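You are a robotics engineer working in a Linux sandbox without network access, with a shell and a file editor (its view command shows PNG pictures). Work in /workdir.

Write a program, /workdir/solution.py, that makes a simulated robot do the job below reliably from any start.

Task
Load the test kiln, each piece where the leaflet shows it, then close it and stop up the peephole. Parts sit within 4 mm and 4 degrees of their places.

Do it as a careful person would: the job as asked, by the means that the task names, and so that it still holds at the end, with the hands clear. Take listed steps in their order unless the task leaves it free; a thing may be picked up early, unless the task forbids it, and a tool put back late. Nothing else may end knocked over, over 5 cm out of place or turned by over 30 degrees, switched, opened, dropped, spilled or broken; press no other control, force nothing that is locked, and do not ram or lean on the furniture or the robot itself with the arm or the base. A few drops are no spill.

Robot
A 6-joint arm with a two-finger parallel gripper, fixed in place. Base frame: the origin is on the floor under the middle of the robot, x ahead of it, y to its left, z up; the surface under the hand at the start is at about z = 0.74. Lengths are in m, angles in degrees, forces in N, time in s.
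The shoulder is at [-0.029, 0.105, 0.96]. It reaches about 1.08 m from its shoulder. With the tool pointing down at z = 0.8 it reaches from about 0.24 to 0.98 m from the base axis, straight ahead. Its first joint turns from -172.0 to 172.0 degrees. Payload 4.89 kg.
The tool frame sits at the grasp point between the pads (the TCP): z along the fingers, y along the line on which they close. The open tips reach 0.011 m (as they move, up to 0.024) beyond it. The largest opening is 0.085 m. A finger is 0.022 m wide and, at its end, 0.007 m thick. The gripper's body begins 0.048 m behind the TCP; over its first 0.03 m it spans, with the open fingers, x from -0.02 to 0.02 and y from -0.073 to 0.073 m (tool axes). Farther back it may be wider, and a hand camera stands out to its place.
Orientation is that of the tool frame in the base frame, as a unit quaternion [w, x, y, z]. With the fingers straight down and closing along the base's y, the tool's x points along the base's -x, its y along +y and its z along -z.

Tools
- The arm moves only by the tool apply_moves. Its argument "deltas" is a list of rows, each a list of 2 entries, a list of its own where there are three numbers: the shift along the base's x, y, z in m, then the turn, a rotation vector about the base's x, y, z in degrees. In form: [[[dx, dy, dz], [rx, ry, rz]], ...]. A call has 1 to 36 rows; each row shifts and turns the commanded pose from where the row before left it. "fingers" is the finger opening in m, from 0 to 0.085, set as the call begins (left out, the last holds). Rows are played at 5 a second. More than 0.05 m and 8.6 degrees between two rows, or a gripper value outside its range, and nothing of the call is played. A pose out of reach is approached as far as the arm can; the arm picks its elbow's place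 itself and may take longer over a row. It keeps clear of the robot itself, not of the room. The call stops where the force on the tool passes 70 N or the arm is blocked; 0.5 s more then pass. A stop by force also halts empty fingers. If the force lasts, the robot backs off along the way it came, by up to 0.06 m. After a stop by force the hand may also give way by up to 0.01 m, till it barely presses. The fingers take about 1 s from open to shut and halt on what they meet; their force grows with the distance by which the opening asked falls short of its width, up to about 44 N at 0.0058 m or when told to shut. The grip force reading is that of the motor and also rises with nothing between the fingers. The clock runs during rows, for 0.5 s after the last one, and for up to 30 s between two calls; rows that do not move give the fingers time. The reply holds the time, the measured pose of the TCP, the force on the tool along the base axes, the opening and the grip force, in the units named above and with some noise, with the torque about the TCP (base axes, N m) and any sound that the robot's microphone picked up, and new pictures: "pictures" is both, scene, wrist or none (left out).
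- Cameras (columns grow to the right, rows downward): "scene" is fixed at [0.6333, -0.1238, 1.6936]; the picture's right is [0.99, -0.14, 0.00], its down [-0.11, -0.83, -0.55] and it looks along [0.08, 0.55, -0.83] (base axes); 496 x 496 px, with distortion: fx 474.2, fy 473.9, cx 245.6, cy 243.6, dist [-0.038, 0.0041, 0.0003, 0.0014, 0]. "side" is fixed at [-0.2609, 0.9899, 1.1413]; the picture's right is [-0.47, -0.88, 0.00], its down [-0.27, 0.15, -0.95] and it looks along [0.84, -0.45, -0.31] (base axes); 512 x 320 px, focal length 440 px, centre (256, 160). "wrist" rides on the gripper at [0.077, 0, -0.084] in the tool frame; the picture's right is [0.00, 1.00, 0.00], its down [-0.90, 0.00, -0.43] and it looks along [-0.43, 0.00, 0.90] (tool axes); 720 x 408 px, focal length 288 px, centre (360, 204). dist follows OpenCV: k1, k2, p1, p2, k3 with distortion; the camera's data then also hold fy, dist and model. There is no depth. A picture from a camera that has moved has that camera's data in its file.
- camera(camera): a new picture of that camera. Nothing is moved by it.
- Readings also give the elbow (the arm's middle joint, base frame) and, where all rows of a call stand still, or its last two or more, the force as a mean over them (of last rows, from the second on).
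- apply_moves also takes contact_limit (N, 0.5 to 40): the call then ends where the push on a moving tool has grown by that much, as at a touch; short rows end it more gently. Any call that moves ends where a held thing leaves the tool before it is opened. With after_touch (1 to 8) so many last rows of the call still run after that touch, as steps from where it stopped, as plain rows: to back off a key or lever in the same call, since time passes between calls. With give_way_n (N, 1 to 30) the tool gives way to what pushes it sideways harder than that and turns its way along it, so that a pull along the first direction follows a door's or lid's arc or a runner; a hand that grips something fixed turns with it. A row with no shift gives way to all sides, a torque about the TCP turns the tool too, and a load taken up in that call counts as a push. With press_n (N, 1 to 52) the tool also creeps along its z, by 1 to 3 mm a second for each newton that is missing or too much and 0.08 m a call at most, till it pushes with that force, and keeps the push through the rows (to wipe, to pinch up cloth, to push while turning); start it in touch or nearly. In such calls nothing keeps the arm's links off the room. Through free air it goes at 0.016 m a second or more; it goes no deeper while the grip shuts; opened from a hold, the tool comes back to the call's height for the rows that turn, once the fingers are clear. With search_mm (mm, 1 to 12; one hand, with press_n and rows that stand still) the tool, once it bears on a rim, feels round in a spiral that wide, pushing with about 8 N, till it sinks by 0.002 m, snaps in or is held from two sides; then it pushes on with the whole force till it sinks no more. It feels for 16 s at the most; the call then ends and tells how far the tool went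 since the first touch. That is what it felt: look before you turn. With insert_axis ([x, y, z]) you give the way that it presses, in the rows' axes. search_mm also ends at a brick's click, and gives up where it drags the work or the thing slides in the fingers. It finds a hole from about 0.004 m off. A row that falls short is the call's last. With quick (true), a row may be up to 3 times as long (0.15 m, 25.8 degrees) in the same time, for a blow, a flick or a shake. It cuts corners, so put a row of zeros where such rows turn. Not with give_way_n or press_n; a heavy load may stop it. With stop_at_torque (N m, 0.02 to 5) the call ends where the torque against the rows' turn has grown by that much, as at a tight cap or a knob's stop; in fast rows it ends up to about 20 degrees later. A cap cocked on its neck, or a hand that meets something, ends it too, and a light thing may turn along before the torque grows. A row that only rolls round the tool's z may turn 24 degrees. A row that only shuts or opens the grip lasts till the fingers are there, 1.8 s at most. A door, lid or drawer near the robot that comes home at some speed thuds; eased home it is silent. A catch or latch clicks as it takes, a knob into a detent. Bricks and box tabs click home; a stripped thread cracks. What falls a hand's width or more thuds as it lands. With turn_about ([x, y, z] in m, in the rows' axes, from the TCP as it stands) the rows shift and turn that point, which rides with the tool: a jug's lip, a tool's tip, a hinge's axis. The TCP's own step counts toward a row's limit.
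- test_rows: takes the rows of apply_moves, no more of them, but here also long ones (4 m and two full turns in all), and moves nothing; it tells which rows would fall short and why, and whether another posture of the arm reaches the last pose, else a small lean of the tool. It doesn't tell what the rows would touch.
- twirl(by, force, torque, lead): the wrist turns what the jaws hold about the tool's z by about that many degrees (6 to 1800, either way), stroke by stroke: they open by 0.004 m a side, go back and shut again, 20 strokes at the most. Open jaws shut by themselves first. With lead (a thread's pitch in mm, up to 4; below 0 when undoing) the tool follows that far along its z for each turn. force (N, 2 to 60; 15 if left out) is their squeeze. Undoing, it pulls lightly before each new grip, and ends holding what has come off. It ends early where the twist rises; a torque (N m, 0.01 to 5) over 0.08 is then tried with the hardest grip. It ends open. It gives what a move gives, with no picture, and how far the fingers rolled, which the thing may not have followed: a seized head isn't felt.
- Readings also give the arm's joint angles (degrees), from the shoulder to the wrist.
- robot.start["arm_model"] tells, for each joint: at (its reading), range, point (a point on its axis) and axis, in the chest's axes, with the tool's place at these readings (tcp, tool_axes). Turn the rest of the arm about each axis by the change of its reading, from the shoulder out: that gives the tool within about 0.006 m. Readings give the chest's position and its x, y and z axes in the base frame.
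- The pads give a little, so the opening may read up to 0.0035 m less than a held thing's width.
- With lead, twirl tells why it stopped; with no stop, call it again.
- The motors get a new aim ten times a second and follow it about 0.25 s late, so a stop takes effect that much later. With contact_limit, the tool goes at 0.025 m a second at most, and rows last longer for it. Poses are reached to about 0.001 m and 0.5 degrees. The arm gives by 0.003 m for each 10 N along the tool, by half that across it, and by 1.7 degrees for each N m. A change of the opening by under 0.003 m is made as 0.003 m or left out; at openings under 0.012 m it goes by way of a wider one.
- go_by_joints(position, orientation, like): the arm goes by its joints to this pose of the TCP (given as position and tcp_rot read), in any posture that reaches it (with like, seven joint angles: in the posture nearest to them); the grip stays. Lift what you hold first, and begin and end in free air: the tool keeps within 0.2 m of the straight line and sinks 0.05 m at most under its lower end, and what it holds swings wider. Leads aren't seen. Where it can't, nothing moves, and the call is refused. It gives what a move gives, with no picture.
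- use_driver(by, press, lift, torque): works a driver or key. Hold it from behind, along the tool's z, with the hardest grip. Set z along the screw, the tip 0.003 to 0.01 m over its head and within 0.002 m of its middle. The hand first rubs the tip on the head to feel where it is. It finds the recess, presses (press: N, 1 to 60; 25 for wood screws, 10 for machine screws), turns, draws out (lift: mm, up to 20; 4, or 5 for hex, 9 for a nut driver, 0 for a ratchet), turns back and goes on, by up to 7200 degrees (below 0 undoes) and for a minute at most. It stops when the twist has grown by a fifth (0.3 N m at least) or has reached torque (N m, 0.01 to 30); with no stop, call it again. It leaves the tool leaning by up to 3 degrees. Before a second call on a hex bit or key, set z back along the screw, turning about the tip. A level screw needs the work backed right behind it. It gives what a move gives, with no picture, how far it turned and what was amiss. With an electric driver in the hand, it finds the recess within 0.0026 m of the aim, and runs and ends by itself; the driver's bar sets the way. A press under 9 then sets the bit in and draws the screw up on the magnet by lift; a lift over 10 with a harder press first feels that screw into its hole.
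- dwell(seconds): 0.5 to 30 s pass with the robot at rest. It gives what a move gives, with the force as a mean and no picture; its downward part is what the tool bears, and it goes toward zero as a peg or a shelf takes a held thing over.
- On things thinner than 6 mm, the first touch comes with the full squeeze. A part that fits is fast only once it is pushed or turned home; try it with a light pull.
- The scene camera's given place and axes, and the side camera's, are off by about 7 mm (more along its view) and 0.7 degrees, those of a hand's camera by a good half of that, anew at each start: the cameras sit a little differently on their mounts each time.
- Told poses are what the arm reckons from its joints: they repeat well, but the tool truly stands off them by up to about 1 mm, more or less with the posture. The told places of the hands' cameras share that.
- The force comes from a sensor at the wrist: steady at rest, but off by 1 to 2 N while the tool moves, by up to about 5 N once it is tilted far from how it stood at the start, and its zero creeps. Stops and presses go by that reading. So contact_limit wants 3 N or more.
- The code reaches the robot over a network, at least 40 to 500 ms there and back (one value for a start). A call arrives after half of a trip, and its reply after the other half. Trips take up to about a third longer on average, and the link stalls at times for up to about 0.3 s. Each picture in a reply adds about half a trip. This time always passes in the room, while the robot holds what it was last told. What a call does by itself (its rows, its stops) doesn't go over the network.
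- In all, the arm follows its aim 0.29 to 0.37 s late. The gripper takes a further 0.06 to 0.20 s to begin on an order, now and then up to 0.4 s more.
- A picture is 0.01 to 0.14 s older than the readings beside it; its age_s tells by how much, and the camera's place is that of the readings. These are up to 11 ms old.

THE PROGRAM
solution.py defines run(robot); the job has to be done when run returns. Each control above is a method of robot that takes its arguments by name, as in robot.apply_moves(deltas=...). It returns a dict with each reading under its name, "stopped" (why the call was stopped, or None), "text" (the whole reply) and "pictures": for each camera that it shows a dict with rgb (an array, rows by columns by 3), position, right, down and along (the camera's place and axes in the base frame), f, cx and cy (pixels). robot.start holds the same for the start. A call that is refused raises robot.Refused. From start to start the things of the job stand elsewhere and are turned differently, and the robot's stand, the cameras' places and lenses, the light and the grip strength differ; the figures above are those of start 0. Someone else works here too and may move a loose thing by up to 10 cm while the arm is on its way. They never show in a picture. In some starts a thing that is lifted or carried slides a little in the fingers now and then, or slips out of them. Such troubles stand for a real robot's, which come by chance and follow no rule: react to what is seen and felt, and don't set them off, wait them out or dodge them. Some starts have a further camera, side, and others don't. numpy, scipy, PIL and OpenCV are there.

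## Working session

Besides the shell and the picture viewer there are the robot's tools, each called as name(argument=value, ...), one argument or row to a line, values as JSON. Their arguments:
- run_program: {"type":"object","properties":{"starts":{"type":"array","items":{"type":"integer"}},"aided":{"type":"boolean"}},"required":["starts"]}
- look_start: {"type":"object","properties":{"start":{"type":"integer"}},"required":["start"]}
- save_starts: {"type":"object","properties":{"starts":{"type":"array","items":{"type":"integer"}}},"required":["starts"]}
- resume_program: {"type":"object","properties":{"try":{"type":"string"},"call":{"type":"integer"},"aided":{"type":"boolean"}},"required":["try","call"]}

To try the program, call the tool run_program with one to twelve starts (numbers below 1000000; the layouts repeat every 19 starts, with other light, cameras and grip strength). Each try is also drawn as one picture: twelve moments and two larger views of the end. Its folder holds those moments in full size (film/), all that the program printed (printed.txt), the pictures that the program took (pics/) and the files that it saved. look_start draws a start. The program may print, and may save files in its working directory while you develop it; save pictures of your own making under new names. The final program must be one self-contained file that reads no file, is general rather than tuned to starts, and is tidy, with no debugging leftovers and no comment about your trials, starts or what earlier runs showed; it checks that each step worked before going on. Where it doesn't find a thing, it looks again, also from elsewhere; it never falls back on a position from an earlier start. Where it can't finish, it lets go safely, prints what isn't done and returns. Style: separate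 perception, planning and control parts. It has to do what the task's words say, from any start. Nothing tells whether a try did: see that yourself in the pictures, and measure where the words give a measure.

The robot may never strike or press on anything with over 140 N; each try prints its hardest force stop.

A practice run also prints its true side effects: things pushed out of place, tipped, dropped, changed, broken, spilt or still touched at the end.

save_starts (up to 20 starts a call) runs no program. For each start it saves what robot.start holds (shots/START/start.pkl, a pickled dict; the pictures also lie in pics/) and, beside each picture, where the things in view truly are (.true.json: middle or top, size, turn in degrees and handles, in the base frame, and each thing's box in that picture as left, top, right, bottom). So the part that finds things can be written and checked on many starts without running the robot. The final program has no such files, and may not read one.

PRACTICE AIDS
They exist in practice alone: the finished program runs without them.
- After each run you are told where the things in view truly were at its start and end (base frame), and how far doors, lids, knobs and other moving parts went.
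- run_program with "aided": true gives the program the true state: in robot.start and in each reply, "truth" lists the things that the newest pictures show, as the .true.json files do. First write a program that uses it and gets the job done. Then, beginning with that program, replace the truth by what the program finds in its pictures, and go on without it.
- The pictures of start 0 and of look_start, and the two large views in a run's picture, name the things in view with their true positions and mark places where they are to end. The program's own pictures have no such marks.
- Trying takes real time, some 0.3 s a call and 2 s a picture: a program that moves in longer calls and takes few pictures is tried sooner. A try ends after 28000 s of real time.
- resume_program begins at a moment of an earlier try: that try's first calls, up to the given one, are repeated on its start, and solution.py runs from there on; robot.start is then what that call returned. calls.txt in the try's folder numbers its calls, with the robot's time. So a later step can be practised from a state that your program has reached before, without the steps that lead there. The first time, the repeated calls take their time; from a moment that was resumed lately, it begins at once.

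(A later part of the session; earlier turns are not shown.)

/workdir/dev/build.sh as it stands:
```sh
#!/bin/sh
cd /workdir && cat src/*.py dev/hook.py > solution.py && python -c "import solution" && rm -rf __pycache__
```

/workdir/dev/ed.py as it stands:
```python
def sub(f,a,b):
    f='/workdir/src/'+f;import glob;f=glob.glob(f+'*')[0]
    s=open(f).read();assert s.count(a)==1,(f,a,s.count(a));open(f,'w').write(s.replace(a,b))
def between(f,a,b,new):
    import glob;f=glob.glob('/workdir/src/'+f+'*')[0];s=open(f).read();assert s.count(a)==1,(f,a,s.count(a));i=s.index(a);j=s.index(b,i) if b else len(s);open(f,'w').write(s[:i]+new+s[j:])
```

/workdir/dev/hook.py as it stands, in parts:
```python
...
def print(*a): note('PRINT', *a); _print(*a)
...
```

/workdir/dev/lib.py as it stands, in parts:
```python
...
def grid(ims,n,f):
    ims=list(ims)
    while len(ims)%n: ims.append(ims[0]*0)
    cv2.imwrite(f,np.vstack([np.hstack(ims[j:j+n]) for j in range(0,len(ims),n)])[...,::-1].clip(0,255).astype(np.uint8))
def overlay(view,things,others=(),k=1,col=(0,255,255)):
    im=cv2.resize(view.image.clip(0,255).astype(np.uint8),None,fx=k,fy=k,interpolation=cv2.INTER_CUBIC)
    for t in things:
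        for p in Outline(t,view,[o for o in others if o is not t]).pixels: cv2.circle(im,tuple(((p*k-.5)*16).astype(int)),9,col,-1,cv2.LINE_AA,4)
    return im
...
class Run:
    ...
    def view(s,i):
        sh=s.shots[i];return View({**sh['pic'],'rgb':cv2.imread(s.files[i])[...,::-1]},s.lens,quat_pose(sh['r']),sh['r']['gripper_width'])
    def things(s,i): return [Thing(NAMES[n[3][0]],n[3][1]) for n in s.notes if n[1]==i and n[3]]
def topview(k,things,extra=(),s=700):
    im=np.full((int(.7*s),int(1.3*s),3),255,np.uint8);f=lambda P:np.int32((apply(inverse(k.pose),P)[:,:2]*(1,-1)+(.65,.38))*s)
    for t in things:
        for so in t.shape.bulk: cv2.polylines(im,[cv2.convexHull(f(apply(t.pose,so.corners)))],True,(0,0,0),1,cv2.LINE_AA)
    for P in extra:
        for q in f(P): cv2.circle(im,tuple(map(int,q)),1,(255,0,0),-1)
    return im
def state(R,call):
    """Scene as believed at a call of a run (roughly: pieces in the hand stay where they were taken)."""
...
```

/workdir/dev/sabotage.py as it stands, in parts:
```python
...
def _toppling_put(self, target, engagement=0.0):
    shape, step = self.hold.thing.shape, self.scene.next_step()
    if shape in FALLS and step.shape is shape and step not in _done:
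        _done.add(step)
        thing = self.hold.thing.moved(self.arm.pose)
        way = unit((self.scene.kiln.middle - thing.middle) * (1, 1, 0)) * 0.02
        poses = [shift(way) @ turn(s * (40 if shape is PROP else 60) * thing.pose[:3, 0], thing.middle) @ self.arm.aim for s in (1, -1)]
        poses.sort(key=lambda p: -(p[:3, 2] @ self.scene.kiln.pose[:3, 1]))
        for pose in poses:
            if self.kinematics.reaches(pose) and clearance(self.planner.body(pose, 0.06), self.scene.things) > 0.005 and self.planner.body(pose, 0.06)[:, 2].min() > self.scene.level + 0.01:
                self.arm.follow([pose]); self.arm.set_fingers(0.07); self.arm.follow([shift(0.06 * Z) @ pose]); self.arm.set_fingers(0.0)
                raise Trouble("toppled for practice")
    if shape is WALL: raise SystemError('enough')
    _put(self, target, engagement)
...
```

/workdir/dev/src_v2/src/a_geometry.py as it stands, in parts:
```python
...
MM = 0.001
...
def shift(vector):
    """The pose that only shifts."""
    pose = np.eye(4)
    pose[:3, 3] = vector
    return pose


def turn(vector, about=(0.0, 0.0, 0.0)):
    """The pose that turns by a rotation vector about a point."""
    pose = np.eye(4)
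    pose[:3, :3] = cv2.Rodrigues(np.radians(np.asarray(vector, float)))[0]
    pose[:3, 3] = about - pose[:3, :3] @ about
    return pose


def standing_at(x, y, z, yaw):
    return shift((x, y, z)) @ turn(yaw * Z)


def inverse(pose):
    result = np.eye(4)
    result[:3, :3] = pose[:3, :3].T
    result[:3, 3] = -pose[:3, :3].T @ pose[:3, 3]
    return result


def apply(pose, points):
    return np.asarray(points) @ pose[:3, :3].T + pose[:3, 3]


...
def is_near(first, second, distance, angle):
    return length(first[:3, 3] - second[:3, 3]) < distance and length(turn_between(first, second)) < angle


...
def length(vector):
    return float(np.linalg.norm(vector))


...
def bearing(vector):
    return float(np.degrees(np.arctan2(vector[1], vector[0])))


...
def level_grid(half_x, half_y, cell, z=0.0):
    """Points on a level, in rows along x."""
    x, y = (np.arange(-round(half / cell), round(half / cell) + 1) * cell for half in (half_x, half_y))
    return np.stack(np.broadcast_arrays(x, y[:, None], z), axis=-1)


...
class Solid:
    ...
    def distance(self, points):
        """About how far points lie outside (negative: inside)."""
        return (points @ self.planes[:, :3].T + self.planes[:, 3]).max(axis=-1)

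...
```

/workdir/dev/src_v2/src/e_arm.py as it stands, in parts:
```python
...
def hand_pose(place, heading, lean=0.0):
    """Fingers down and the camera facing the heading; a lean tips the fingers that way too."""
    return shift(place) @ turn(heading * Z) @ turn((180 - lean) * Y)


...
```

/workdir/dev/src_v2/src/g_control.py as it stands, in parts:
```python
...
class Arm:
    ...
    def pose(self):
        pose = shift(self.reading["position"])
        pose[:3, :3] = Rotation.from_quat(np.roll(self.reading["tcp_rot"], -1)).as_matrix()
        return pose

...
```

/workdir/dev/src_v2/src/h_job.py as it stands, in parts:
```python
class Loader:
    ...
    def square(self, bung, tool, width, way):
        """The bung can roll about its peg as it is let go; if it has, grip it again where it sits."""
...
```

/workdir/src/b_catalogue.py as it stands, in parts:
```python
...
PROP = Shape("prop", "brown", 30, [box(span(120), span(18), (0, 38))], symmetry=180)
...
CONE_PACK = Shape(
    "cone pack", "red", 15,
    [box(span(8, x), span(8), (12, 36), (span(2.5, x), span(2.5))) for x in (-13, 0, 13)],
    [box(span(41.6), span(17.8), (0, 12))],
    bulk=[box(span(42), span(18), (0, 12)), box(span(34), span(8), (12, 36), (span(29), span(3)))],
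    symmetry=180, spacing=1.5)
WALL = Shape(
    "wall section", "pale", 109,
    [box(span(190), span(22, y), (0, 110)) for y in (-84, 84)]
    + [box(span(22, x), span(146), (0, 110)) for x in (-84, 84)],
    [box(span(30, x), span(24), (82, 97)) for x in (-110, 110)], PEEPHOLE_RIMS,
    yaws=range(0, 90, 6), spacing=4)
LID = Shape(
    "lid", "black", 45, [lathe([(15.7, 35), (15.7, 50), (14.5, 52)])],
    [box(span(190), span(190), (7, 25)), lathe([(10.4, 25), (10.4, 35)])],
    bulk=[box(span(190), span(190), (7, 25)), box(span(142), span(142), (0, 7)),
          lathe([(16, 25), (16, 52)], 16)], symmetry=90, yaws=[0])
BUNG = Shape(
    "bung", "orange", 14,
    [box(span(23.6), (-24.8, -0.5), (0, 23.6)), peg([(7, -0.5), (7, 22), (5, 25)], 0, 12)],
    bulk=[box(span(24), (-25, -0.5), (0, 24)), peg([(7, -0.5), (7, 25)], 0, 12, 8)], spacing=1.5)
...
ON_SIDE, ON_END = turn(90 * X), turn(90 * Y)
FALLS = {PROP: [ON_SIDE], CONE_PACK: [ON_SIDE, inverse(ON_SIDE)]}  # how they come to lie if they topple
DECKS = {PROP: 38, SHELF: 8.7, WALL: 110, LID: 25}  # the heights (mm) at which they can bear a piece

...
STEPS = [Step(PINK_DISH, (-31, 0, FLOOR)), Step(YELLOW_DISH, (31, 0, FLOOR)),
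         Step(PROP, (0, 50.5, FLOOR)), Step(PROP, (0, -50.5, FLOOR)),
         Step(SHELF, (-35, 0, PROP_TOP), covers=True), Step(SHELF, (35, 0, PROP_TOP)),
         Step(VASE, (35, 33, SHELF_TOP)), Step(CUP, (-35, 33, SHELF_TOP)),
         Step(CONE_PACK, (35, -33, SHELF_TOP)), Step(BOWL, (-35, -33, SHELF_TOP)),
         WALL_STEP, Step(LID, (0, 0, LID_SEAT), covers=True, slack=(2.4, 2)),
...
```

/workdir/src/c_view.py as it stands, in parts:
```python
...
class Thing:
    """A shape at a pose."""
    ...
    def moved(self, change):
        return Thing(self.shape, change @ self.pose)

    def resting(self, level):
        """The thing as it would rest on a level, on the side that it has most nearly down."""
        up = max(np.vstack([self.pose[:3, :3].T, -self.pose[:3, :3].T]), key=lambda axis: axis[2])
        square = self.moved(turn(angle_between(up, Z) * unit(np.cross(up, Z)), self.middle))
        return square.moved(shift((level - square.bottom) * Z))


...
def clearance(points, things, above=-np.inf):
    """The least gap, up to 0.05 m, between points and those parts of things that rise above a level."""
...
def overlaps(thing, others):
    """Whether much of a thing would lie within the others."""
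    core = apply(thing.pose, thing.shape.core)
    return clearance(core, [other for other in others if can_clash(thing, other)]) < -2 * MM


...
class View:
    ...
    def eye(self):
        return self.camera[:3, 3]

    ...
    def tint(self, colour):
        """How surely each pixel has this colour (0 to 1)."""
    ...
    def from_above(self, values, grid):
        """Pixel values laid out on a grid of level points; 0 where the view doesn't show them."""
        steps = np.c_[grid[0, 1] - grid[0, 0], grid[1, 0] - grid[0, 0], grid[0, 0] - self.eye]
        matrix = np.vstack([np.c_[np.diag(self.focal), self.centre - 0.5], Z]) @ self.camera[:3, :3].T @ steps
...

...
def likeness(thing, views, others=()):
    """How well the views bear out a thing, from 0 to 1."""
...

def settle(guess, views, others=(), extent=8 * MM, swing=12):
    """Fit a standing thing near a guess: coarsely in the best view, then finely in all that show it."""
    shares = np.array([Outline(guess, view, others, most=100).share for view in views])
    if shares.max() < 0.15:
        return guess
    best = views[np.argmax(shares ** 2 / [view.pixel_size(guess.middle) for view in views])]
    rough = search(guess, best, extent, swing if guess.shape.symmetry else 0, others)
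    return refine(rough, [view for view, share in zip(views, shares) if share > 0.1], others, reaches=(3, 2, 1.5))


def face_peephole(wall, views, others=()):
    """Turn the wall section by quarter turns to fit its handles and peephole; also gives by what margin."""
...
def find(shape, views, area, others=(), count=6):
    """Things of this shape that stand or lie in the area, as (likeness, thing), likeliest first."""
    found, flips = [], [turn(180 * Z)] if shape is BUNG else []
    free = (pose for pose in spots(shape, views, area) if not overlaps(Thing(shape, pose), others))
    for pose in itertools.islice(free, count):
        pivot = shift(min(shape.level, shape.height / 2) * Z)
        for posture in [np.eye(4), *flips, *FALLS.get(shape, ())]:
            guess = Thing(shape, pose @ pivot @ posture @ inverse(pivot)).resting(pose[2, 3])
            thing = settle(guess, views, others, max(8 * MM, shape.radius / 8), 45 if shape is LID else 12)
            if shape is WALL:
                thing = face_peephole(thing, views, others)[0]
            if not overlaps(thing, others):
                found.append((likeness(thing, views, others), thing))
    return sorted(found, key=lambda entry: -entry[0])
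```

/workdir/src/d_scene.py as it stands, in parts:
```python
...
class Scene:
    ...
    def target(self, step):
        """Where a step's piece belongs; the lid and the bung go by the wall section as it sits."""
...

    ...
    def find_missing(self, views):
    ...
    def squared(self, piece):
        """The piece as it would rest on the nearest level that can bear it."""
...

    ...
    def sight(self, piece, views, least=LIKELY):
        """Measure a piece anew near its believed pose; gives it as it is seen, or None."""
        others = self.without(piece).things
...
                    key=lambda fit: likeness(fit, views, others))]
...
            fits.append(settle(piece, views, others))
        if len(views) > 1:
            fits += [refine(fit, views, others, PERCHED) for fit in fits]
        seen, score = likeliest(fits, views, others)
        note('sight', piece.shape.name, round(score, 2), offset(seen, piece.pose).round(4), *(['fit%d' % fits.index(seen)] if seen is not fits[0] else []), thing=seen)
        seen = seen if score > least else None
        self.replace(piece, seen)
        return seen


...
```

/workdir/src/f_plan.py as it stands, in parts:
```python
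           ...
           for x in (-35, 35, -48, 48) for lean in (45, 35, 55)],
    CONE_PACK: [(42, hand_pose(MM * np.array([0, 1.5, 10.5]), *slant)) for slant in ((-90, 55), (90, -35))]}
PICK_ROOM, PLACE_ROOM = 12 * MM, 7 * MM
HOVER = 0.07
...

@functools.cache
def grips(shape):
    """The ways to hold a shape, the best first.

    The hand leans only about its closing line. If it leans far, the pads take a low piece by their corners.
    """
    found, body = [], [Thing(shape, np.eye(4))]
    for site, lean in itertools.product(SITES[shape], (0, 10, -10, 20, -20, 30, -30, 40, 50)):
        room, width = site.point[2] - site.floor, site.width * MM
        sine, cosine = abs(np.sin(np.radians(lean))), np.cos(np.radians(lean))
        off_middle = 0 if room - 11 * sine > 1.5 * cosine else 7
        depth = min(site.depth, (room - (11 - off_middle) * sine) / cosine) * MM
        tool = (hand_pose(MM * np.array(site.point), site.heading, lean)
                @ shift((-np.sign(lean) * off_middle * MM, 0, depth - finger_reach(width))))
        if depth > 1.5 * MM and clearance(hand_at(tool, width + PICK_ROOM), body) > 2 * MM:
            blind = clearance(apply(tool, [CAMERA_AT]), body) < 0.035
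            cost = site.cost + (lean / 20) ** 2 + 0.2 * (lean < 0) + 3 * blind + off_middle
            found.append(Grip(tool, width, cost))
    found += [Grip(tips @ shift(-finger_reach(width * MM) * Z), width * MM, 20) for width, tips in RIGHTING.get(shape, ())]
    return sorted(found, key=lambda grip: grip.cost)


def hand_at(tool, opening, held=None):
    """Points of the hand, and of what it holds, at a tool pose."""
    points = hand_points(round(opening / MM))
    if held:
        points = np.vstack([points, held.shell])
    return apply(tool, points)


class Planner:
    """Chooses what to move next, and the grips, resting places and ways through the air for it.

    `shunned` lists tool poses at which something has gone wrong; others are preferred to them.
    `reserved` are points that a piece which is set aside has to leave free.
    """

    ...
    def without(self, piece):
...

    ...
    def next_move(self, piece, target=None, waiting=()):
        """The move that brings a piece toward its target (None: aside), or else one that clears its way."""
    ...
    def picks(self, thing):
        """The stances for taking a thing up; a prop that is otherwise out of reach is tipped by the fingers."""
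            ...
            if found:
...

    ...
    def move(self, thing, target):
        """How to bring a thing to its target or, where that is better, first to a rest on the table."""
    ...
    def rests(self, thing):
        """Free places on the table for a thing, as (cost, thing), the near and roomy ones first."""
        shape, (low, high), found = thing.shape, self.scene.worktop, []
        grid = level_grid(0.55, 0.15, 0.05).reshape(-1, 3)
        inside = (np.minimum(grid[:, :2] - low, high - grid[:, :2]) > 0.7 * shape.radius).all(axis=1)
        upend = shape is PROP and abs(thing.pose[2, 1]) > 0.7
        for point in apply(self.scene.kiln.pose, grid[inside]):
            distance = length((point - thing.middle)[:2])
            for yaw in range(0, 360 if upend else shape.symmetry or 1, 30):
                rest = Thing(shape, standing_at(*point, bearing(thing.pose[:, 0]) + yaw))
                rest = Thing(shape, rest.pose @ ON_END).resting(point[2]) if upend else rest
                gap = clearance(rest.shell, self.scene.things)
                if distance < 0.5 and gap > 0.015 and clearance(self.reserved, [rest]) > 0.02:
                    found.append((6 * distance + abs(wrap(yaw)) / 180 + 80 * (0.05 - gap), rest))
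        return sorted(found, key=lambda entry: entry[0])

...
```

```bash
cd /workdir && cat > /tmp/e1.py <<'E'
exec(open('/workdir/dev/ed.py').read())
sub('f','''        upend = shape is PROP and abs(thing.pose[2, 1]) > 0.7
''','''        fallen = abs(thing.pose[2, 1]) > 0.7
        posture = np.eye(4) if not fallen else ON_END if shape is PROP else ON_SIDE
''')
sub('f','''            for yaw in range(0, 360 if upend else shape.symmetry or 1, 30):
                rest = Thing(shape, standing_at(*point, bearing(thing.pose[:, 0]) + yaw))
                rest = Thing(shape, rest.pose @ ON_END).resting(point[2]) if upend else rest
''','''            for yaw in range(0, 360 if fallen else shape.symmetry or 1, 30):
                rest = Thing(shape, standing_at(*point, bearing(thing.pose[:, 0]) + yaw) @ posture).resting(point[2])
''')
sub('f','''    CONE_PACK: [(42, hand_pose(MM * np.array([0, 1.5, 10.5]), *slant)) for slant in ((-90, 55), (90, -35))]}
''','''    CONE_PACK: [(42, hand_pose(MM * np.array([0, y, z]), heading, lean))
                for y, z, heading, lean in ((1.5, 10.5, -90, 55), (1.5, 10.5, 90, -35), (-4, 8, -90, 90), (-4, 8, 90, -90))]}
''')
E
python /tmp/e1.py; rm -f /tmp/fall*; export OMP_NUM_THREADS=1 OPENBLAS_NUM_THREADS=1; (timeout 550 python dev/t53.py 1 36 > /tmp/a.txt 2>&1 &  timeout 550 python dev/t53.py 2 36 > /tmp/b.txt 2>&1; wait); cat /tmp/a.txt /tmp/b.txt | wc -l; cat /tmp/a.txt /tmp/b.txt | grep -E "NO|LOOP|\[[a-z]|c[0-9]{3}| o[0-9]|cone.*\) c" | cut -c1-170 | head -40
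```

```text
72
18 prop [-424.  -74.    9.] 7 4  c707.4 g20.0(3s) c4.5 g2.5(1s)
13 prop [-154.   -9.    9.] 12 25  [shelf]c5.6 g0.0(14s) NONE
17 cone pack [258. -56.   9.] 20 15  c47.0 g20.0(15s) c20.6 g20.0(0s)
5 cone pack [ 177. -142.    9.] 26 14  c47.1 g20.0(14s) c21.4 g20.0(0s)
12 cone pack [134.  20.   9.] 29 0  NONE
13 cone pack [144. -86.   9.] 32 33  [purple bowl]c2.2 g0.0(17s) c47.3 g20.0(15s) c20.7 g20.0(0s)
8 prop [-384.  -42.    9.] 33 7  c31.7 g20.0(7s) NOROUTE
5 cone pack [125. -64.   9.] 2 18  c53.2 g20.0(17s) c20.7 g20.0(0s)
6 cone pack [144.  59.   9.] 8 10  c52.3 g20.0(10s) c20.7 g20.0(0s)
15 cone pack [ 282. -138.    9.] 14 10  c46.2 g20.0(10s) c20.6 g20.0(0s)
6 cone pack [122. -14.   9.] 17 0  NONE
1 cone pack [347. -86.   9.] 20 9  c46.9 g20.0(9s) c21.1 g20.0(0s)
16 prop [-217.   -6.    9.] 25 12  NONE
3 prop [-144.    5.    9.] 27 2  NONE
8 prop [-143.   -6.    9.] 30 2  NONE
16 cone pack [138.  -7.   9.] 35 14  c48.7 g20.0(14s) c20.7 g20.0(0s)
```

```bash
cd /workdir && sed -i 's/(40 if shape is PROP else 60)/(55 if shape is PROP else 60)/; s/if shape is WALL: raise SystemError(.enough.)/if shape is BOWL: _put(self, target); raise Trouble("enough") from setattr(self, "MOST_ATTEMPTS", 0)/' dev/sabotage.py && sh dev/build.sh && cat dev/sabotage.py >> solution.py; tail -4 solution.py
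```

```text
                raise Trouble("toppled for practice")
    if shape is BOWL: _put(self, target); raise Trouble("enough") from setattr(self, "MOST_ATTEMPTS", 0)
    _put(self, target, engagement)
Loader.put = _toppling_put
```

run_program(
  starts=[221,224,225,226,227],
  aided=true,
)

```text
start 221: the program ran to its end; ended at 915 s after 391 calls; force stops 0; side effects: none; picture: runs/033_start221/film.png
truly, at the start (base frame, m): kiln prop middle [0.122, 0.667, 0.759], turned 129.0 degrees; kiln shelf middle [0.31, 0.575, 0.744], turned -47.0 degrees; kiln prop middle [0.234, 0.712, 0.759], turned -94.0 degrees; kiln shelf middle [0.401, 0.457, 0.744], turned -150.0 degrees; pink unfired dish middle [0.555, 0.302, 0.751], turned 148.0 degrees; yellow unfired dish middle [0.834, 0.021, 0.751], turned 27.0 degrees; blue unfired cup middle [0.59, 0.227, 0.759], turned 54.0 degrees; green unfired vase middle [0.46, 0.541, 0.761], turned -173.0 degrees; purple unfired bowl middle [0.815, 0.452, 0.754], turned -156.0 degrees; witness cone pack middle [0.907, 0.078, 0.758], turned -90.0 degrees; kiln wall section middle [0.431, 0.753, 0.795], turned -45.0 degrees; kiln lid middle [0.861, 0.241, 0.766], turned -36.0 degrees; peephole bung middle [0.718, 0.117, 0.752], turned -176.0 degrees
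truly, at the end (base frame, m): kiln prop middle [0.182, 0.646, 0.8], turned 146.0 degrees; kiln shelf middle [0.31, 0.575, 0.744], turned -47.0 degrees; kiln prop middle [0.644, 0.488, 0.802], turned 135.0 degrees; kiln shelf middle [0.401, 0.457, 0.744], turned -150.0 degrees; pink unfired dish middle [0.586, 0.475, 0.794], turned 121.0 degrees; yellow unfired dish middle [0.63, 0.43, 0.794], turned -21.0 degrees; blue unfired cup middle [0.59, 0.227, 0.759], turned 54.0 degrees; green unfired vase middle [0.46, 0.541, 0.761], turned -173.0 degrees; purple unfired bowl middle [0.815, 0.452, 0.754], turned -156.0 degrees; witness cone pack middle [0.907, 0.078, 0.758], turned -90.0 degrees; kiln wall section middle [0.431, 0.753, 0.795], turned -45.0 degrees; kiln lid middle [0.861, 0.241, 0.766], turned -36.0 degrees; peephole bung middle [0.718, 0.117, 0.752], turned -176.0 degrees; test kiln leaflet middle [0.822, 0.673, 0.873], turned -47.0 degrees
prop: toppled for practice
prop: the fingers did not shut on the piece
prop: toppled for practice
prop: the prop is not where it was
prop: the prop is not where it was
prop: it is nowhere to be seen
prop: it is nowhere to be seen
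prop: no grip serves
an outlook is left out: there is no clear way
an outlook is left out: there is no clear way
prop: it is nowhere to be seen
prop: it is nowhere to be seen
Given up (too many attempts). Not in place: prop, shelf, shelf, green vase, blue cup, cone pack, purple bowl, wall section, lid, bung.

start 224: the program ran to its end; ended at 1024 s after 407 calls; force stops 0; side effects: none; picture: runs/033_start224/film.png
truly, at the start (base frame, m): kiln prop middle [0.292, 0.666, 0.759], turned -53.0 degrees; kiln shelf middle [0.416, 0.625, 0.744], turned -44.0 degrees; kiln prop middle [0.376, 0.88, 0.759], turned -104.0 degrees; kiln shelf middle [0.472, 0.566, 0.744], turned -55.0 degrees; pink unfired dish middle [0.512, 0.46, 0.751], turned -16.0 degrees; yellow unfired dish middle [0.612, 0.335, 0.751], turned 79.0 degrees; blue unfired cup middle [0.717, 0.359, 0.759], turned -156.0 degrees; green unfired vase middle [0.784, 0.252, 0.761], turned -155.0 degrees; purple unfired bowl middle [0.888, 0.404, 0.754], turned -45.0 degrees; witness cone pack middle [0.775, 0.166, 0.758], turned 159.0 degrees; kiln wall section middle [0.539, 0.785, 0.795], turned -46.0 degrees; kiln lid middle [0.995, 0.236, 0.766], turned -127.0 degrees; peephole bung middle [0.906, 0.09, 0.752], turned -75.0 degrees
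truly, at the end (base frame, m): kiln prop middle [0.31, 0.654, 0.8], turned -52.0 degrees; kiln shelf middle [0.416, 0.625, 0.744], turned -44.0 degrees; kiln prop middle [0.715, 0.559, 0.802], turned 135.0 degrees; kiln shelf middle [0.472, 0.566, 0.744], turned -55.0 degrees; pink unfired dish middle [0.657, 0.546, 0.794], turned -25.0 degrees; yellow unfired dish middle [0.701, 0.502, 0.794], turned 16.0 degrees; blue unfired cup middle [0.717, 0.359, 0.759], turned -156.0 degrees; green unfired vase middle [0.784, 0.252, 0.761], turned -155.0 degrees; purple unfired bowl middle [0.888, 0.404, 0.754], turned -45.0 degrees; witness cone pack middle [0.775, 0.166, 0.758], turned 159.0 degrees; kiln wall section middle [0.539, 0.785, 0.795], turned -46.0 degrees; kiln lid middle [0.995, 0.236, 0.766], turned -127.0 degrees; peephole bung middle [0.906, 0.09, 0.752], turned -75.0 degrees; test kiln leaflet middle [0.911, 0.756, 0.873], turned -48.0 degrees
prop: toppled for practice
prop: the prop is not where it was
prop: it is nowhere to be seen
prop: it is nowhere to be seen
prop: it is nowhere to be seen
prop: it is nowhere to be seen
prop: it is nowhere to be seen
prop: it is nowhere to be seen
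prop: it is nowhere to be seen
prop: it is nowhere to be seen
Given up (too many attempts). Not in place: prop, shelf, shelf, green vase, blue cup, cone pack, purple bowl, wall section, lid, bung.

start 225: the program ran to its end; ended at 890 s after 397 calls; force stops 0; side effects: none; picture: runs/033_start225/film.png
truly, at the start (base frame, m): kiln prop middle [0.393, 0.773, 0.759], turned -43.0 degrees; kiln shelf middle [0.451, 0.6, 0.744], turned -39.0 degrees; kiln prop middle [0.348, 0.681, 0.759], turned -30.0 degrees; kiln shelf middle [0.648, 0.657, 0.744], turned 102.0 degrees; pink unfired dish middle [0.769, 0.316, 0.751], turned -94.0 degrees; yellow unfired dish middle [0.597, 0.372, 0.751], turned 80.0 degrees; blue unfired cup middle [0.887, 0.101, 0.759], turned 90.0 degrees; green unfired vase middle [0.711, 0.239, 0.761], turned 180.0 degrees; purple unfired bowl middle [0.501, 0.544, 0.754], turned 147.0 degrees; witness cone pack middle [1.028, 0.134, 0.758], turned -121.0 degrees; kiln wall section middle [0.553, 0.874, 0.795], turned -32.0 degrees; kiln lid middle [0.982, 0.293, 0.766], turned 135.0 degrees; peephole bung middle [0.913, 0.163, 0.752], turned 64.0 degrees
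truly, at the end (base frame, m): kiln prop middle [0.749, 0.524, 0.802], turned 135.0 degrees; kiln shelf middle [0.451, 0.6, 0.744], turned -39.0 degrees; kiln prop middle [0.355, 0.682, 0.8], turned -175.0 degrees; kiln shelf middle [0.648, 0.657, 0.744], turned 102.0 degrees; pink unfired dish middle [0.692, 0.51, 0.794], turned -63.0 degrees; yellow unfired dish middle [0.736, 0.466, 0.794], turned 14.0 degrees; blue unfired cup middle [0.887, 0.101, 0.759], turned 90.0 degrees; green unfired vase middle [0.711, 0.239, 0.761], turned 180.0 degrees; purple unfired bowl middle [0.501, 0.544, 0.754], turned 147.0 degrees; witness cone pack middle [1.028, 0.134, 0.758], turned -121.0 degrees; kiln wall section middle [0.553, 0.874, 0.795], turned -32.0 degrees; kiln lid middle [0.982, 0.293, 0.766], turned 135.0 degrees; peephole bung middle [0.913, 0.163, 0.752], turned 64.0 degrees; teal guide arm middle [0.039, 1.06, 0.747], turned 50.0 degrees
prop: toppled for practice
prop: the prop is not where it was
prop: it is nowhere to be seen
prop: it is nowhere to be seen
prop: it is nowhere to be seen
prop: it is nowhere to be seen
prop: it is nowhere to be seen
prop: it is nowhere to be seen
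prop: it is nowhere to be seen
prop: the prop is not where it was
Given up (too many attempts). Not in place: prop, shelf, shelf, green vase, blue cup, cone pack, purple bowl, wall section, lid, bung.

start 226: the program ran to its end; ended at 1159 s after 414 calls; force stops 0; side effects: none; picture: runs/033_start226/film.png
truly, at the start (base frame, m): kiln prop middle [0.208, 0.658, 0.759], turned 133.0 degrees; kiln shelf middle [0.481, 0.633, 0.744], turned -51.0 degrees; kiln prop middle [0.327, 0.686, 0.759], turned 151.0 degrees; kiln shelf middle [0.442, 0.474, 0.744], turned -159.0 degrees; pink unfired dish middle [0.834, 0.1, 0.751], turned -165.0 degrees; yellow unfired dish middle [0.711, 0.325, 0.751], turned -112.0 degrees; blue unfired cup middle [0.728, 0.241, 0.759], turned 131.0 degrees; green unfired vase middle [0.533, 0.382, 0.761], turned -38.0 degrees; purple unfired bowl middle [0.846, 0.372, 0.754], turned -109.0 degrees; witness cone pack middle [0.799, 0.171, 0.758], turned -35.0 degrees; kiln wall section middle [0.461, 0.87, 0.795], turned 27.0 degrees; kiln lid middle [0.962, 0.262, 0.766], turned 147.0 degrees; peephole bung middle [0.873, 0.033, 0.752], turned -153.0 degrees
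truly, at the end (base frame, m): kiln prop middle [0.308, 0.59, 0.8], turned -152.0 degrees; kiln shelf middle [0.481, 0.633, 0.744], turned -51.0 degrees; kiln prop middle [0.679, 0.524, 0.802], turned 135.0 degrees; kiln shelf middle [0.442, 0.474, 0.744], turned -159.0 degrees; pink unfired dish middle [0.622, 0.51, 0.794], turned -94.0 degrees; yellow unfired dish middle [0.666, 0.466, 0.794], turned -82.0 degrees; blue unfired cup middle [0.728, 0.241, 0.759], turned 131.0 degrees; green unfired vase middle [0.533, 0.382, 0.761], turned -38.0 degrees; purple unfired bowl middle [0.846, 0.372, 0.754], turned -109.0 degrees; witness cone pack middle [0.799, 0.171, 0.758], turned -35.0 degrees; kiln wall section middle [0.461, 0.87, 0.795], turned 27.0 degrees; kiln lid middle [0.962, 0.262, 0.766], turned 147.0 degrees; peephole bung middle [0.873, 0.033, 0.752], turned -153.0 degrees; test kiln leaflet middle [0.882, 0.702, 0.873], turned -58.0 degrees
prop: toppled for practice
prop: a move was stopped in row 5: the held thing left the tool
prop: toppled for practice
prop: the prop is not where it was
prop: it is nowhere to be seen
prop: it is nowhere to be seen
prop: it is nowhere to be seen
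prop: it is nowhere to be seen
prop: it is nowhere to be seen
prop: it is nowhere to be seen
Given up (too many attempts). Not in place: prop, shelf, shelf, green vase, blue cup, cone pack, purple bowl, wall section, lid, bung.

start 227: the program ran to its end; ended at 558 s after 179 calls; force stops 0; side effects: none; picture: runs/033_start227/film.png
truly, at the start (base frame, m): kiln prop middle [0.201, 0.832, 0.759], turned -37.0 degrees; kiln shelf middle [0.314, 0.653, 0.744], turned -46.0 degrees; kiln prop middle [0.207, 0.727, 0.759], turned -41.0 degrees; kiln shelf middle [0.36, 0.54, 0.744], turned 47.0 degrees; pink unfired dish middle [0.637, 0.294, 0.751], turned -112.0 degrees; yellow unfired dish middle [0.674, 0.463, 0.751], turned -128.0 degrees; blue unfired cup middle [0.795, 0.179, 0.759], turned 146.0 degrees; green unfired vase middle [0.467, 0.443, 0.761], turned -38.0 degrees; purple unfired bowl middle [0.553, 0.358, 0.754], turned -61.0 degrees; witness cone pack middle [0.748, 0.463, 0.758], turned 45.0 degrees; kiln wall section middle [0.409, 0.827, 0.795], turned -53.0 degrees; kiln lid middle [0.85, 0.356, 0.766], turned -44.0 degrees; peephole bung middle [0.913, 0.192, 0.752], turned 41.0 degrees
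truly, at the end (base frame, m): kiln prop middle [0.608, 0.594, 0.802], turned 135.0 degrees; kiln shelf middle [0.314, 0.653, 0.744], turned -46.0 degrees; kiln prop middle [0.239, 0.819, 0.749], turned -48.0 degrees; kiln shelf middle [0.36, 0.54, 0.744], turned 47.0 degrees; pink unfired dish middle [0.55, 0.58, 0.794], turned -70.0 degrees; yellow unfired dish middle [0.595, 0.538, 0.794], turned -119.0 degrees; blue unfired cup middle [0.795, 0.179, 0.759], turned 146.0 degrees; green unfired vase middle [0.467, 0.443, 0.761], turned -38.0 degrees; purple unfired bowl middle [0.553, 0.358, 0.754], turned -61.0 degrees; witness cone pack middle [0.748, 0.463, 0.758], turned 45.0 degrees; kiln wall section middle [0.409, 0.827, 0.795], turned -53.0 degrees; kiln lid middle [0.85, 0.356, 0.766], turned -44.0 degrees; peephole bung middle [0.913, 0.192, 0.752], turned 41.0 degrees; test kiln leaflet middle [0.762, 0.843, 0.873], turned -41.0 degrees; kiln loading plan middle [0.972, 0.563, 0.873], turned -42.0 degrees
prop: toppled for practice
prop: the fingers did not shut on the piece
prop: toppled for practice
prop: no grip serves
prop: no grip serves
prop: no grip serves
prop: no grip serves
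prop: no grip serves
prop: no grip serves
prop: no grip serves
Given up (too many attempts). Not in place: prop, shelf, shelf, green vase, blue cup, cone pack, purple bowl, wall section, lid, bung.
```

```bash
cd /workdir; for s in 221 224 225 226 227; do echo == $s; grep -v "doubt?" runs/033_start$s/notes.txt | grep -B7 -m1 -E "not where it was|no grip" | cut -c1-120; done
```

```text
== 221
154 p44 grip 38.0 22.3 [-2.6, -0.2, -1.6] [ 0.  -0.   0.4]
155 p45 hold prop 0.57 0.61 [-0.3 -0.   0.4] [ 0.1 -0.1 -0.2] 
158 p46 hold prop 0.82 0.95 [-0.6 -0.2  0.8] [-0.1  0.2  0.1] SLID
161 p46 touch -1.1 [-3.9, -0.3, -0.3] 38.0 [ 1.1  0.2 -0.3]
165 p47 sight prop 0.88 [0.0005 0.0567]
165 p47 move prop 4.4 2.5 [ 58.  50. 126. 233.  68. -14.] 
167 p48 sight prop 0.47 [2.0000e-03 5.3317e+00]
168 p48 PRINT prop: the prop is not where it was
== 224
83 p25 grip 38.1 26.2 [0.5, 1.0, 0.8] [-0.1  0.2  0.9]
84 p26 hold prop 0.43 0.83 [-0.3 -0.1  1.3] [-0.   0.1  0. ] 
87 p27 hold prop 0.82 0.82
90 p27 touch -0.4 [0.2, 1.6, 1.5] 38.1 [ 0.4 -0.1 -0.2]
94 p28 sight prop 0.87 [0.0013 0.1311]
94 p28 move prop 4.6 2.5 [ 67.  52. 112. 220. 115.  16.] 
96 p29 sight prop 0.49 [5.20000e-03 1.12604e+01]
97 p29 PRINT prop: the prop is not where it was
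== 225
82 p25 grip 38.1 19.3 [-3.0, -0.6, -0.6] [ 0.2 -0.6  0.3]
83 p26 hold prop 0.41 0.87 [-1.4 -0.4  0.9] [-0.  0.  0.] 
86 p27 hold prop 0.9 0.9
89 p27 touch 0.9 [-1.9, -0.9, 0.6] 38.1 [-0.9  0.1  0.7]
93 p28 sight prop 0.88 [0.0009 0.1508]
93 p28 move prop 4.4 2.5 [ 50.  53. 112. 223.  73. -10.] 
95 p29 sight prop 0.42 [4.2000e-03 7.8858e+00]
96 p29 PRINT prop: the prop is not where it was
== 226
180 p53 sight prop 0.94 [5.10000e-03 1.07417e+01]
181 p53 move prop 4.4 2.5 [ 73.  50. 113. 204. 138.  39.] 
183 p54 sight prop 0.54 [5.5000e-03 7.0998e+00]
184 p54 move prop 4.5 2.5 [ 74.  49. 111. 193. 143.  50.] 
186 p55 sight prop 0.96 [4.700e-03 7.021e+00]
187 p55 move prop 4.4 2.5 [ 73.  50. 113. 204. 138.  40.] 
189 p56 sight prop 0.49 [2.4000e-03 7.3123e+00]
190 p56 PRINT prop: the prop is not where it was
== 227
111 p33 placed prop [0.7 0.1]
111 p33 move prop 31.5 20 [ 59.  49.  87. 142.  55. -79.] relay
113 p34 sight prop 0.93 [0.0019 0.0017]
117 p34 grip 38.0 32.8 [0.1, -1.0, 1.6] [ 0.1 -0.1  0.9]
118 p35 hold prop 0.77 0.88 [-0.7 -0.2  0.9] [ 0.  -0.3  0. ] 
123 p35 PRINT prop: toppled for practice
127 p37 found prop 0.93 [-0.419 -0.052  0.009] 90
131 p39 PRINT prop: no grip serves
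```

```bash
cd /workdir && cat > dev/t54.py <<'E'
exec(open('/workdir/dev/lib.py').read())
ims=[]
for run,i in (('033_start221',48),('033_start224',29),('033_start225',29),('033_start226',56)):
    R=Run(run);v=R.view(i);prev=[t for j in (i-1,) for t in R.things(j)][-1]
    a=overlay(v,[prev],col=(255,255,0));v.image=a.astype(np.float32);ims.append(overlay(v,R.things(i)))
grid(ims,2,'/workdir/view/a.png')
E
python dev/t54.py | head
```

```text
(no output)
```

View /workdir/view/a.png

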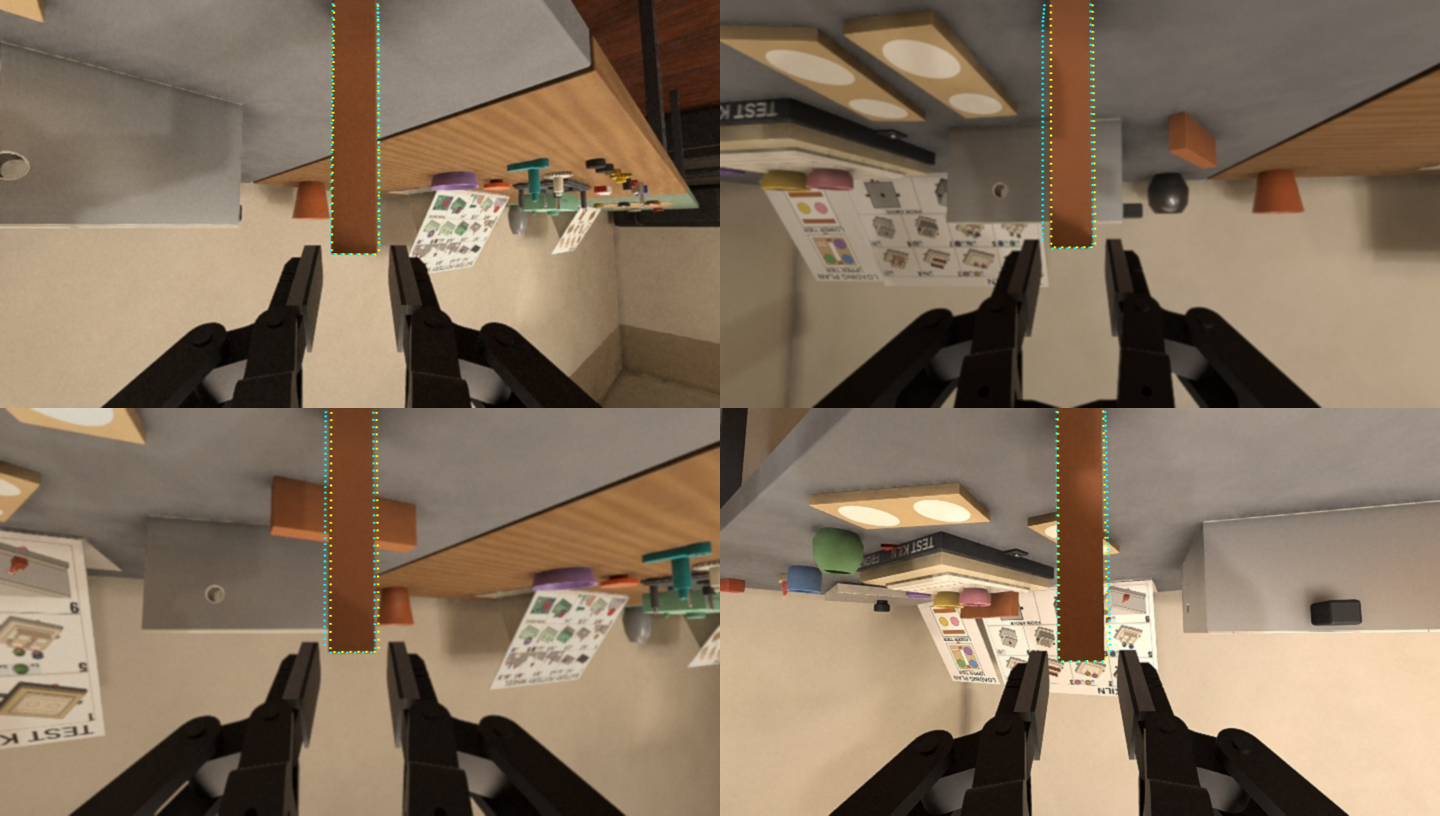

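```bash
cd /workdir && cat > /tmp/e1.py <<'E'
exec(open('/workdir/dev/ed.py').read())
sub('b','''FALLS = {PROP: [ON_SIDE], CONE_PACK: [ON_SIDE, inverse(ON_SIDE)]}  # how they come to lie if they topple
''','''FALLS = {PROP: [ON_SIDE, ON_END], CONE_PACK: [ON_SIDE, inverse(ON_SIDE)]}  # how they may come to rest
''')
between('c','''@functools.cache
def footprint(''','''def settle(''','''@functools.cache
def postures(shape):
    """A shape in each way that it may rest at the origin, upright first, with the level of its coloured section."""
    things = [Thing(shape, pose).resting(0) for pose in (np.eye(4), *FALLS.get(shape, ()))]
    return [(thing, apply(thing.pose, shape.level * Z)[2]) for thing in things]


@functools.cache
def footprint(model, level, yaw, cell):
    """A filter that answers to a thing's coloured section, turned by yaw, in bare surroundings."""
    solids = model.shape.tinted
    half = max(np.linalg.norm(apply(model.pose, solid.corners)[:, :2], axis=1).max() for solid in solids) + 7 * cell
    points = apply(inverse(turn(yaw * Z) @ model.pose), level_grid(half, half, cell, level))
    gap = np.min([solid.distance(points) for solid in solids], axis=0)
    inside, around = gap <= 0, (gap > 2 * cell) & (gap < 6 * cell)
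    return np.float32(inside / inside.sum() - around / around.sum())


def spots(model, level, views, area):
    """Rough places, in a model's posture, at which the views agree on its colour, likeliest first."""
    shape, (frame, half_x, half_y) = model.shape, area
    cell = float(np.clip(shape.radius / 20, 2 * MM, 6 * MM))
    grid = apply(frame, level_grid(half_x, half_y, cell, level))
    evidence = (sum(view.from_above(view.tint(shape.colour), grid) for view in views)
                / np.maximum(sum(view.from_above(1, grid) for view in views), 1))
    merits = np.stack([cv2.filter2D(evidence, -1, footprint(model, level, yaw, cell), borderType=cv2.BORDER_CONSTANT)
                       for yaw in shape.yaws])
    best, yaws = merits.max(axis=0), np.take(shape.yaws, merits.argmax(axis=0))
    best[best < cv2.dilate(best, np.ones((15, 15)))] = 0
    while best.max() > 0.12:
        row, column = peak = np.unravel_index(best.argmax(), best.shape)
        best[max(row - 10, 0):row + 11, max(column - 10, 0):column + 11] = 0
        yield model.moved(shift(grid[peak] - level * Z - frame[:3, 3]) @ frame @ turn(yaws[peak] * Z))


''')
between('c','''    found, flips = [], ''','''    return sorted(found, key=lambda entry: -entry[0])''','''    guesses, found = [], []
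    for model, level in postures(shape):
        free = (guess for guess in spots(model, level, views, area) if not overlaps(guess, others))
        guesses += itertools.islice(free, count)
    if shape is BUNG:
        guesses += [Thing(BUNG, guess.pose @ turn(180 * Z)) for guess in guesses]
    for guess in guesses:
        thing = settle(guess, views, others, max(8 * MM, shape.radius / 8), 45 if shape is LID else 12)
        if shape is WALL:
            thing = face_peephole(thing, views, others)[0]
        if not overlaps(thing, others):
            found.append((likeness(thing, views, others), thing))
''')
sub('d','''        fits = [max((settle(self.squared(piece), views, others, extent) for extent in (8 * MM, 20 * MM)),
                    key=lambda fit: likeness(fit, views, others))]
        if not is_near(self.squared(piece).pose, piece.pose, MM, 1):
''','''        square, searches = self.squared(piece), ((0, 0), (8 * MM, 12), (20 * MM, 12))
        fits = [max((settle(square, views, others, *scope) for scope in searches),
                    key=lambda fit: likeness(fit, views, others))]
        if not is_near(square.pose, piece.pose, MM, 1):
''')
E
python /tmp/e1.py; grep -n -A4 "^def level_grid" src/a_geometry.py; cat > dev/t55.py <<'E'
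exec(open('/workdir/dev/lib.py').read())
note=lambda *a,**k: print('   ',*a)
for run,i in (('033_start221',48),('033_start224',29),('033_start225',29),('033_start226',56)):
    R=Run(run);sc,P,_=state(R,R.shots[i]['n']-1);p=R.things(i-1)[-1];p=min(sc.pieces,key=lambda t:length(t.middle-p.middle))
    sc.sight(p,[R.view(i)]);p=sc.pieces[-1]
    t0=time.time();s=sc.without(p);s.find_missing([R.view(i+1),R.view(i+2)]);print(run,(apply(inverse(sc.kiln.pose),p.middle)/MM).round(),round(time.time()-t0,1))
R=Run('033_start227');sc,P,_=state(R,131);p=sc.pieces[[t.shape is PROP and t.top<sc.level+.02 for t in sc.pieces].index(True)]
wall=[t for t in sc.pieces if t.shape is WALL][0];T=sc.target(STEPS[3])
print('gap',clearance(p.shell,[wall]),'picks',len(P.without(p).picks(p)),'without wall',len(P.without(p).without(wall).picks(p)),'move',bool(P.without(p).without(wall).move(p,T)),'wall rests',len(P.without(wall).rests(wall)),len(P.without(wall).picks(wall)),bool(P.next_move(wall)))
grid([topview(sc.kiln,sc.things)],1,'/workdir/view/a.png')
E
python dev/t55.py 2>&1 | head -30
```

```text
91:def level_grid(half_x, half_y, cell, z=0.0):
92-    """Points on a level, in rows along x."""
93-    x, y = (np.arange(-round(half / cell), round(half / cell) + 1) * cell for half in (half_x, half_y))
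94-    return np.stack(np.broadcast_arrays(x, y[:, None], z), axis=-1)
95-
    sight prop 0.94 [2.2000e-03 2.7577e+00]
    found prop 0.9 [-0.438 -0.164  0.06 ] 90
033_start221 [-439. -163.   60.] 2.1
    sight prop 0.51 [2.5000e-03 9.7429e+00]
    found prop 0.81 [-0.353 -0.169  0.06 ] 90
033_start224 [-356. -168.   60.] 1.8
    sight prop 0.85 [0.0029 1.2519]
    found prop 0.81 [-0.39  -0.117  0.06 ] 90
033_start225 [-392. -115.   60.] 2.1
    sight prop 0.63 [2.3000e-03 3.9824e+00]
    found prop 0.84 [-0.31  -0.166  0.06 ] 90
033_start226 [-309. -169.   60.] 2.0
gap 0.02185662669162633 picks 0 without wall 4 move True wall rests 0 145 True
```

View /workdir/view/a.png

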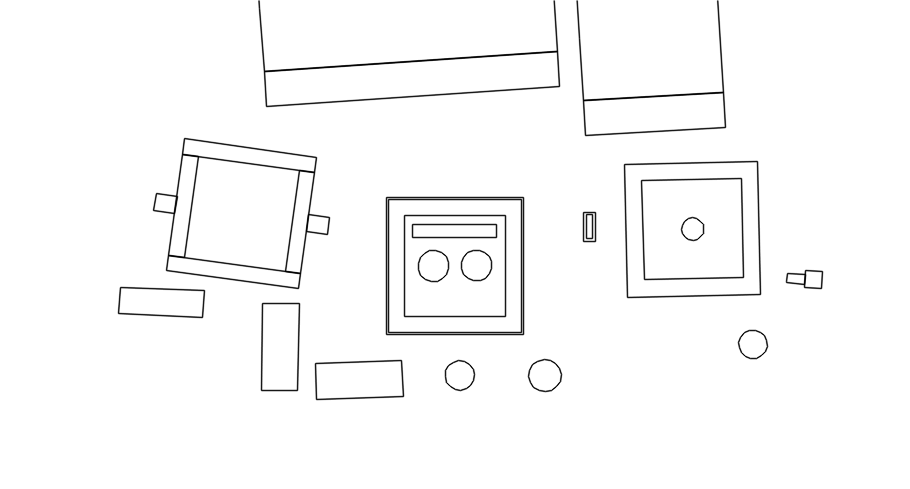

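```bash
cd /workdir && cat > /tmp/e1.py <<'E'
exec(open('/workdir/dev/ed.py').read())
sub('d','''        square, searches = self.squared(piece), ((0, 0), (8 * MM, 12), (20 * MM, 12))
        fits = [max((settle(square, views, others, *scope) for scope in searches),
                    key=lambda fit: likeness(fit, views, others))]
''','''        square = self.squared(piece)
        near = [settle(square, views, others, extent) for extent in (8 * MM, 20 * MM)]
        fits = [max(near, key=lambda fit: likeness(fit, views, others)), square]
''')
E
python /tmp/e1.py; python dev/t55.py 2>&1 | head -12; grep -A12 "def sight" src/d_scene.py
```

```text
    sight prop 0.47 [2.0000e-03 5.3317e+00]
    found prop 0.9 [-0.438 -0.164  0.06 ] 90
    found blue cup 0.8 [ 0.144 -0.173  0.019] 0
033_start221 [ 147. -172.   19.] 2.3
    sight prop 0.49 [5.20000e-03 1.12604e+01]
    found prop 0.81 [-0.353 -0.169  0.06 ] 90
    found blue cup 0.5 None None
033_start224 [143. -89.  19.] 2.0
    sight prop 0.42 [4.2000e-03 7.8858e+00]
    found prop 0.81 [-0.39  -0.117  0.06 ] 90
    found blue cup 0.88 [ 0.423 -0.149  0.008] 4
033_start225 [ 395. -152.   19.] 2.0
    def sight(self, piece, views, least=LIKELY):
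        """Measure a piece anew near its believed pose; gives it as it is seen, or None."""
        others = self.without(piece).things
        square = self.squared(piece)
        near = [settle(square, views, others, extent) for extent in (8 * MM, 20 * MM)]
        fits = [max(near, key=lambda fit: likeness(fit, views, others)), square]
        if not is_near(square.pose, piece.pose, MM, 1):
            fits.append(settle(piece, views, others))
        if len(views) > 1:
            fits += [refine(fit, views, others, PERCHED) for fit in fits]
        seen, score = likeliest(fits, views, others)
        note('sight', piece.shape.name, round(score, 2), offset(seen, piece.pose).round(4), *(['fit%d' % fits.index(seen)] if seen is not fits[0] else []), thing=seen)
        seen = seen if score > least else None
```

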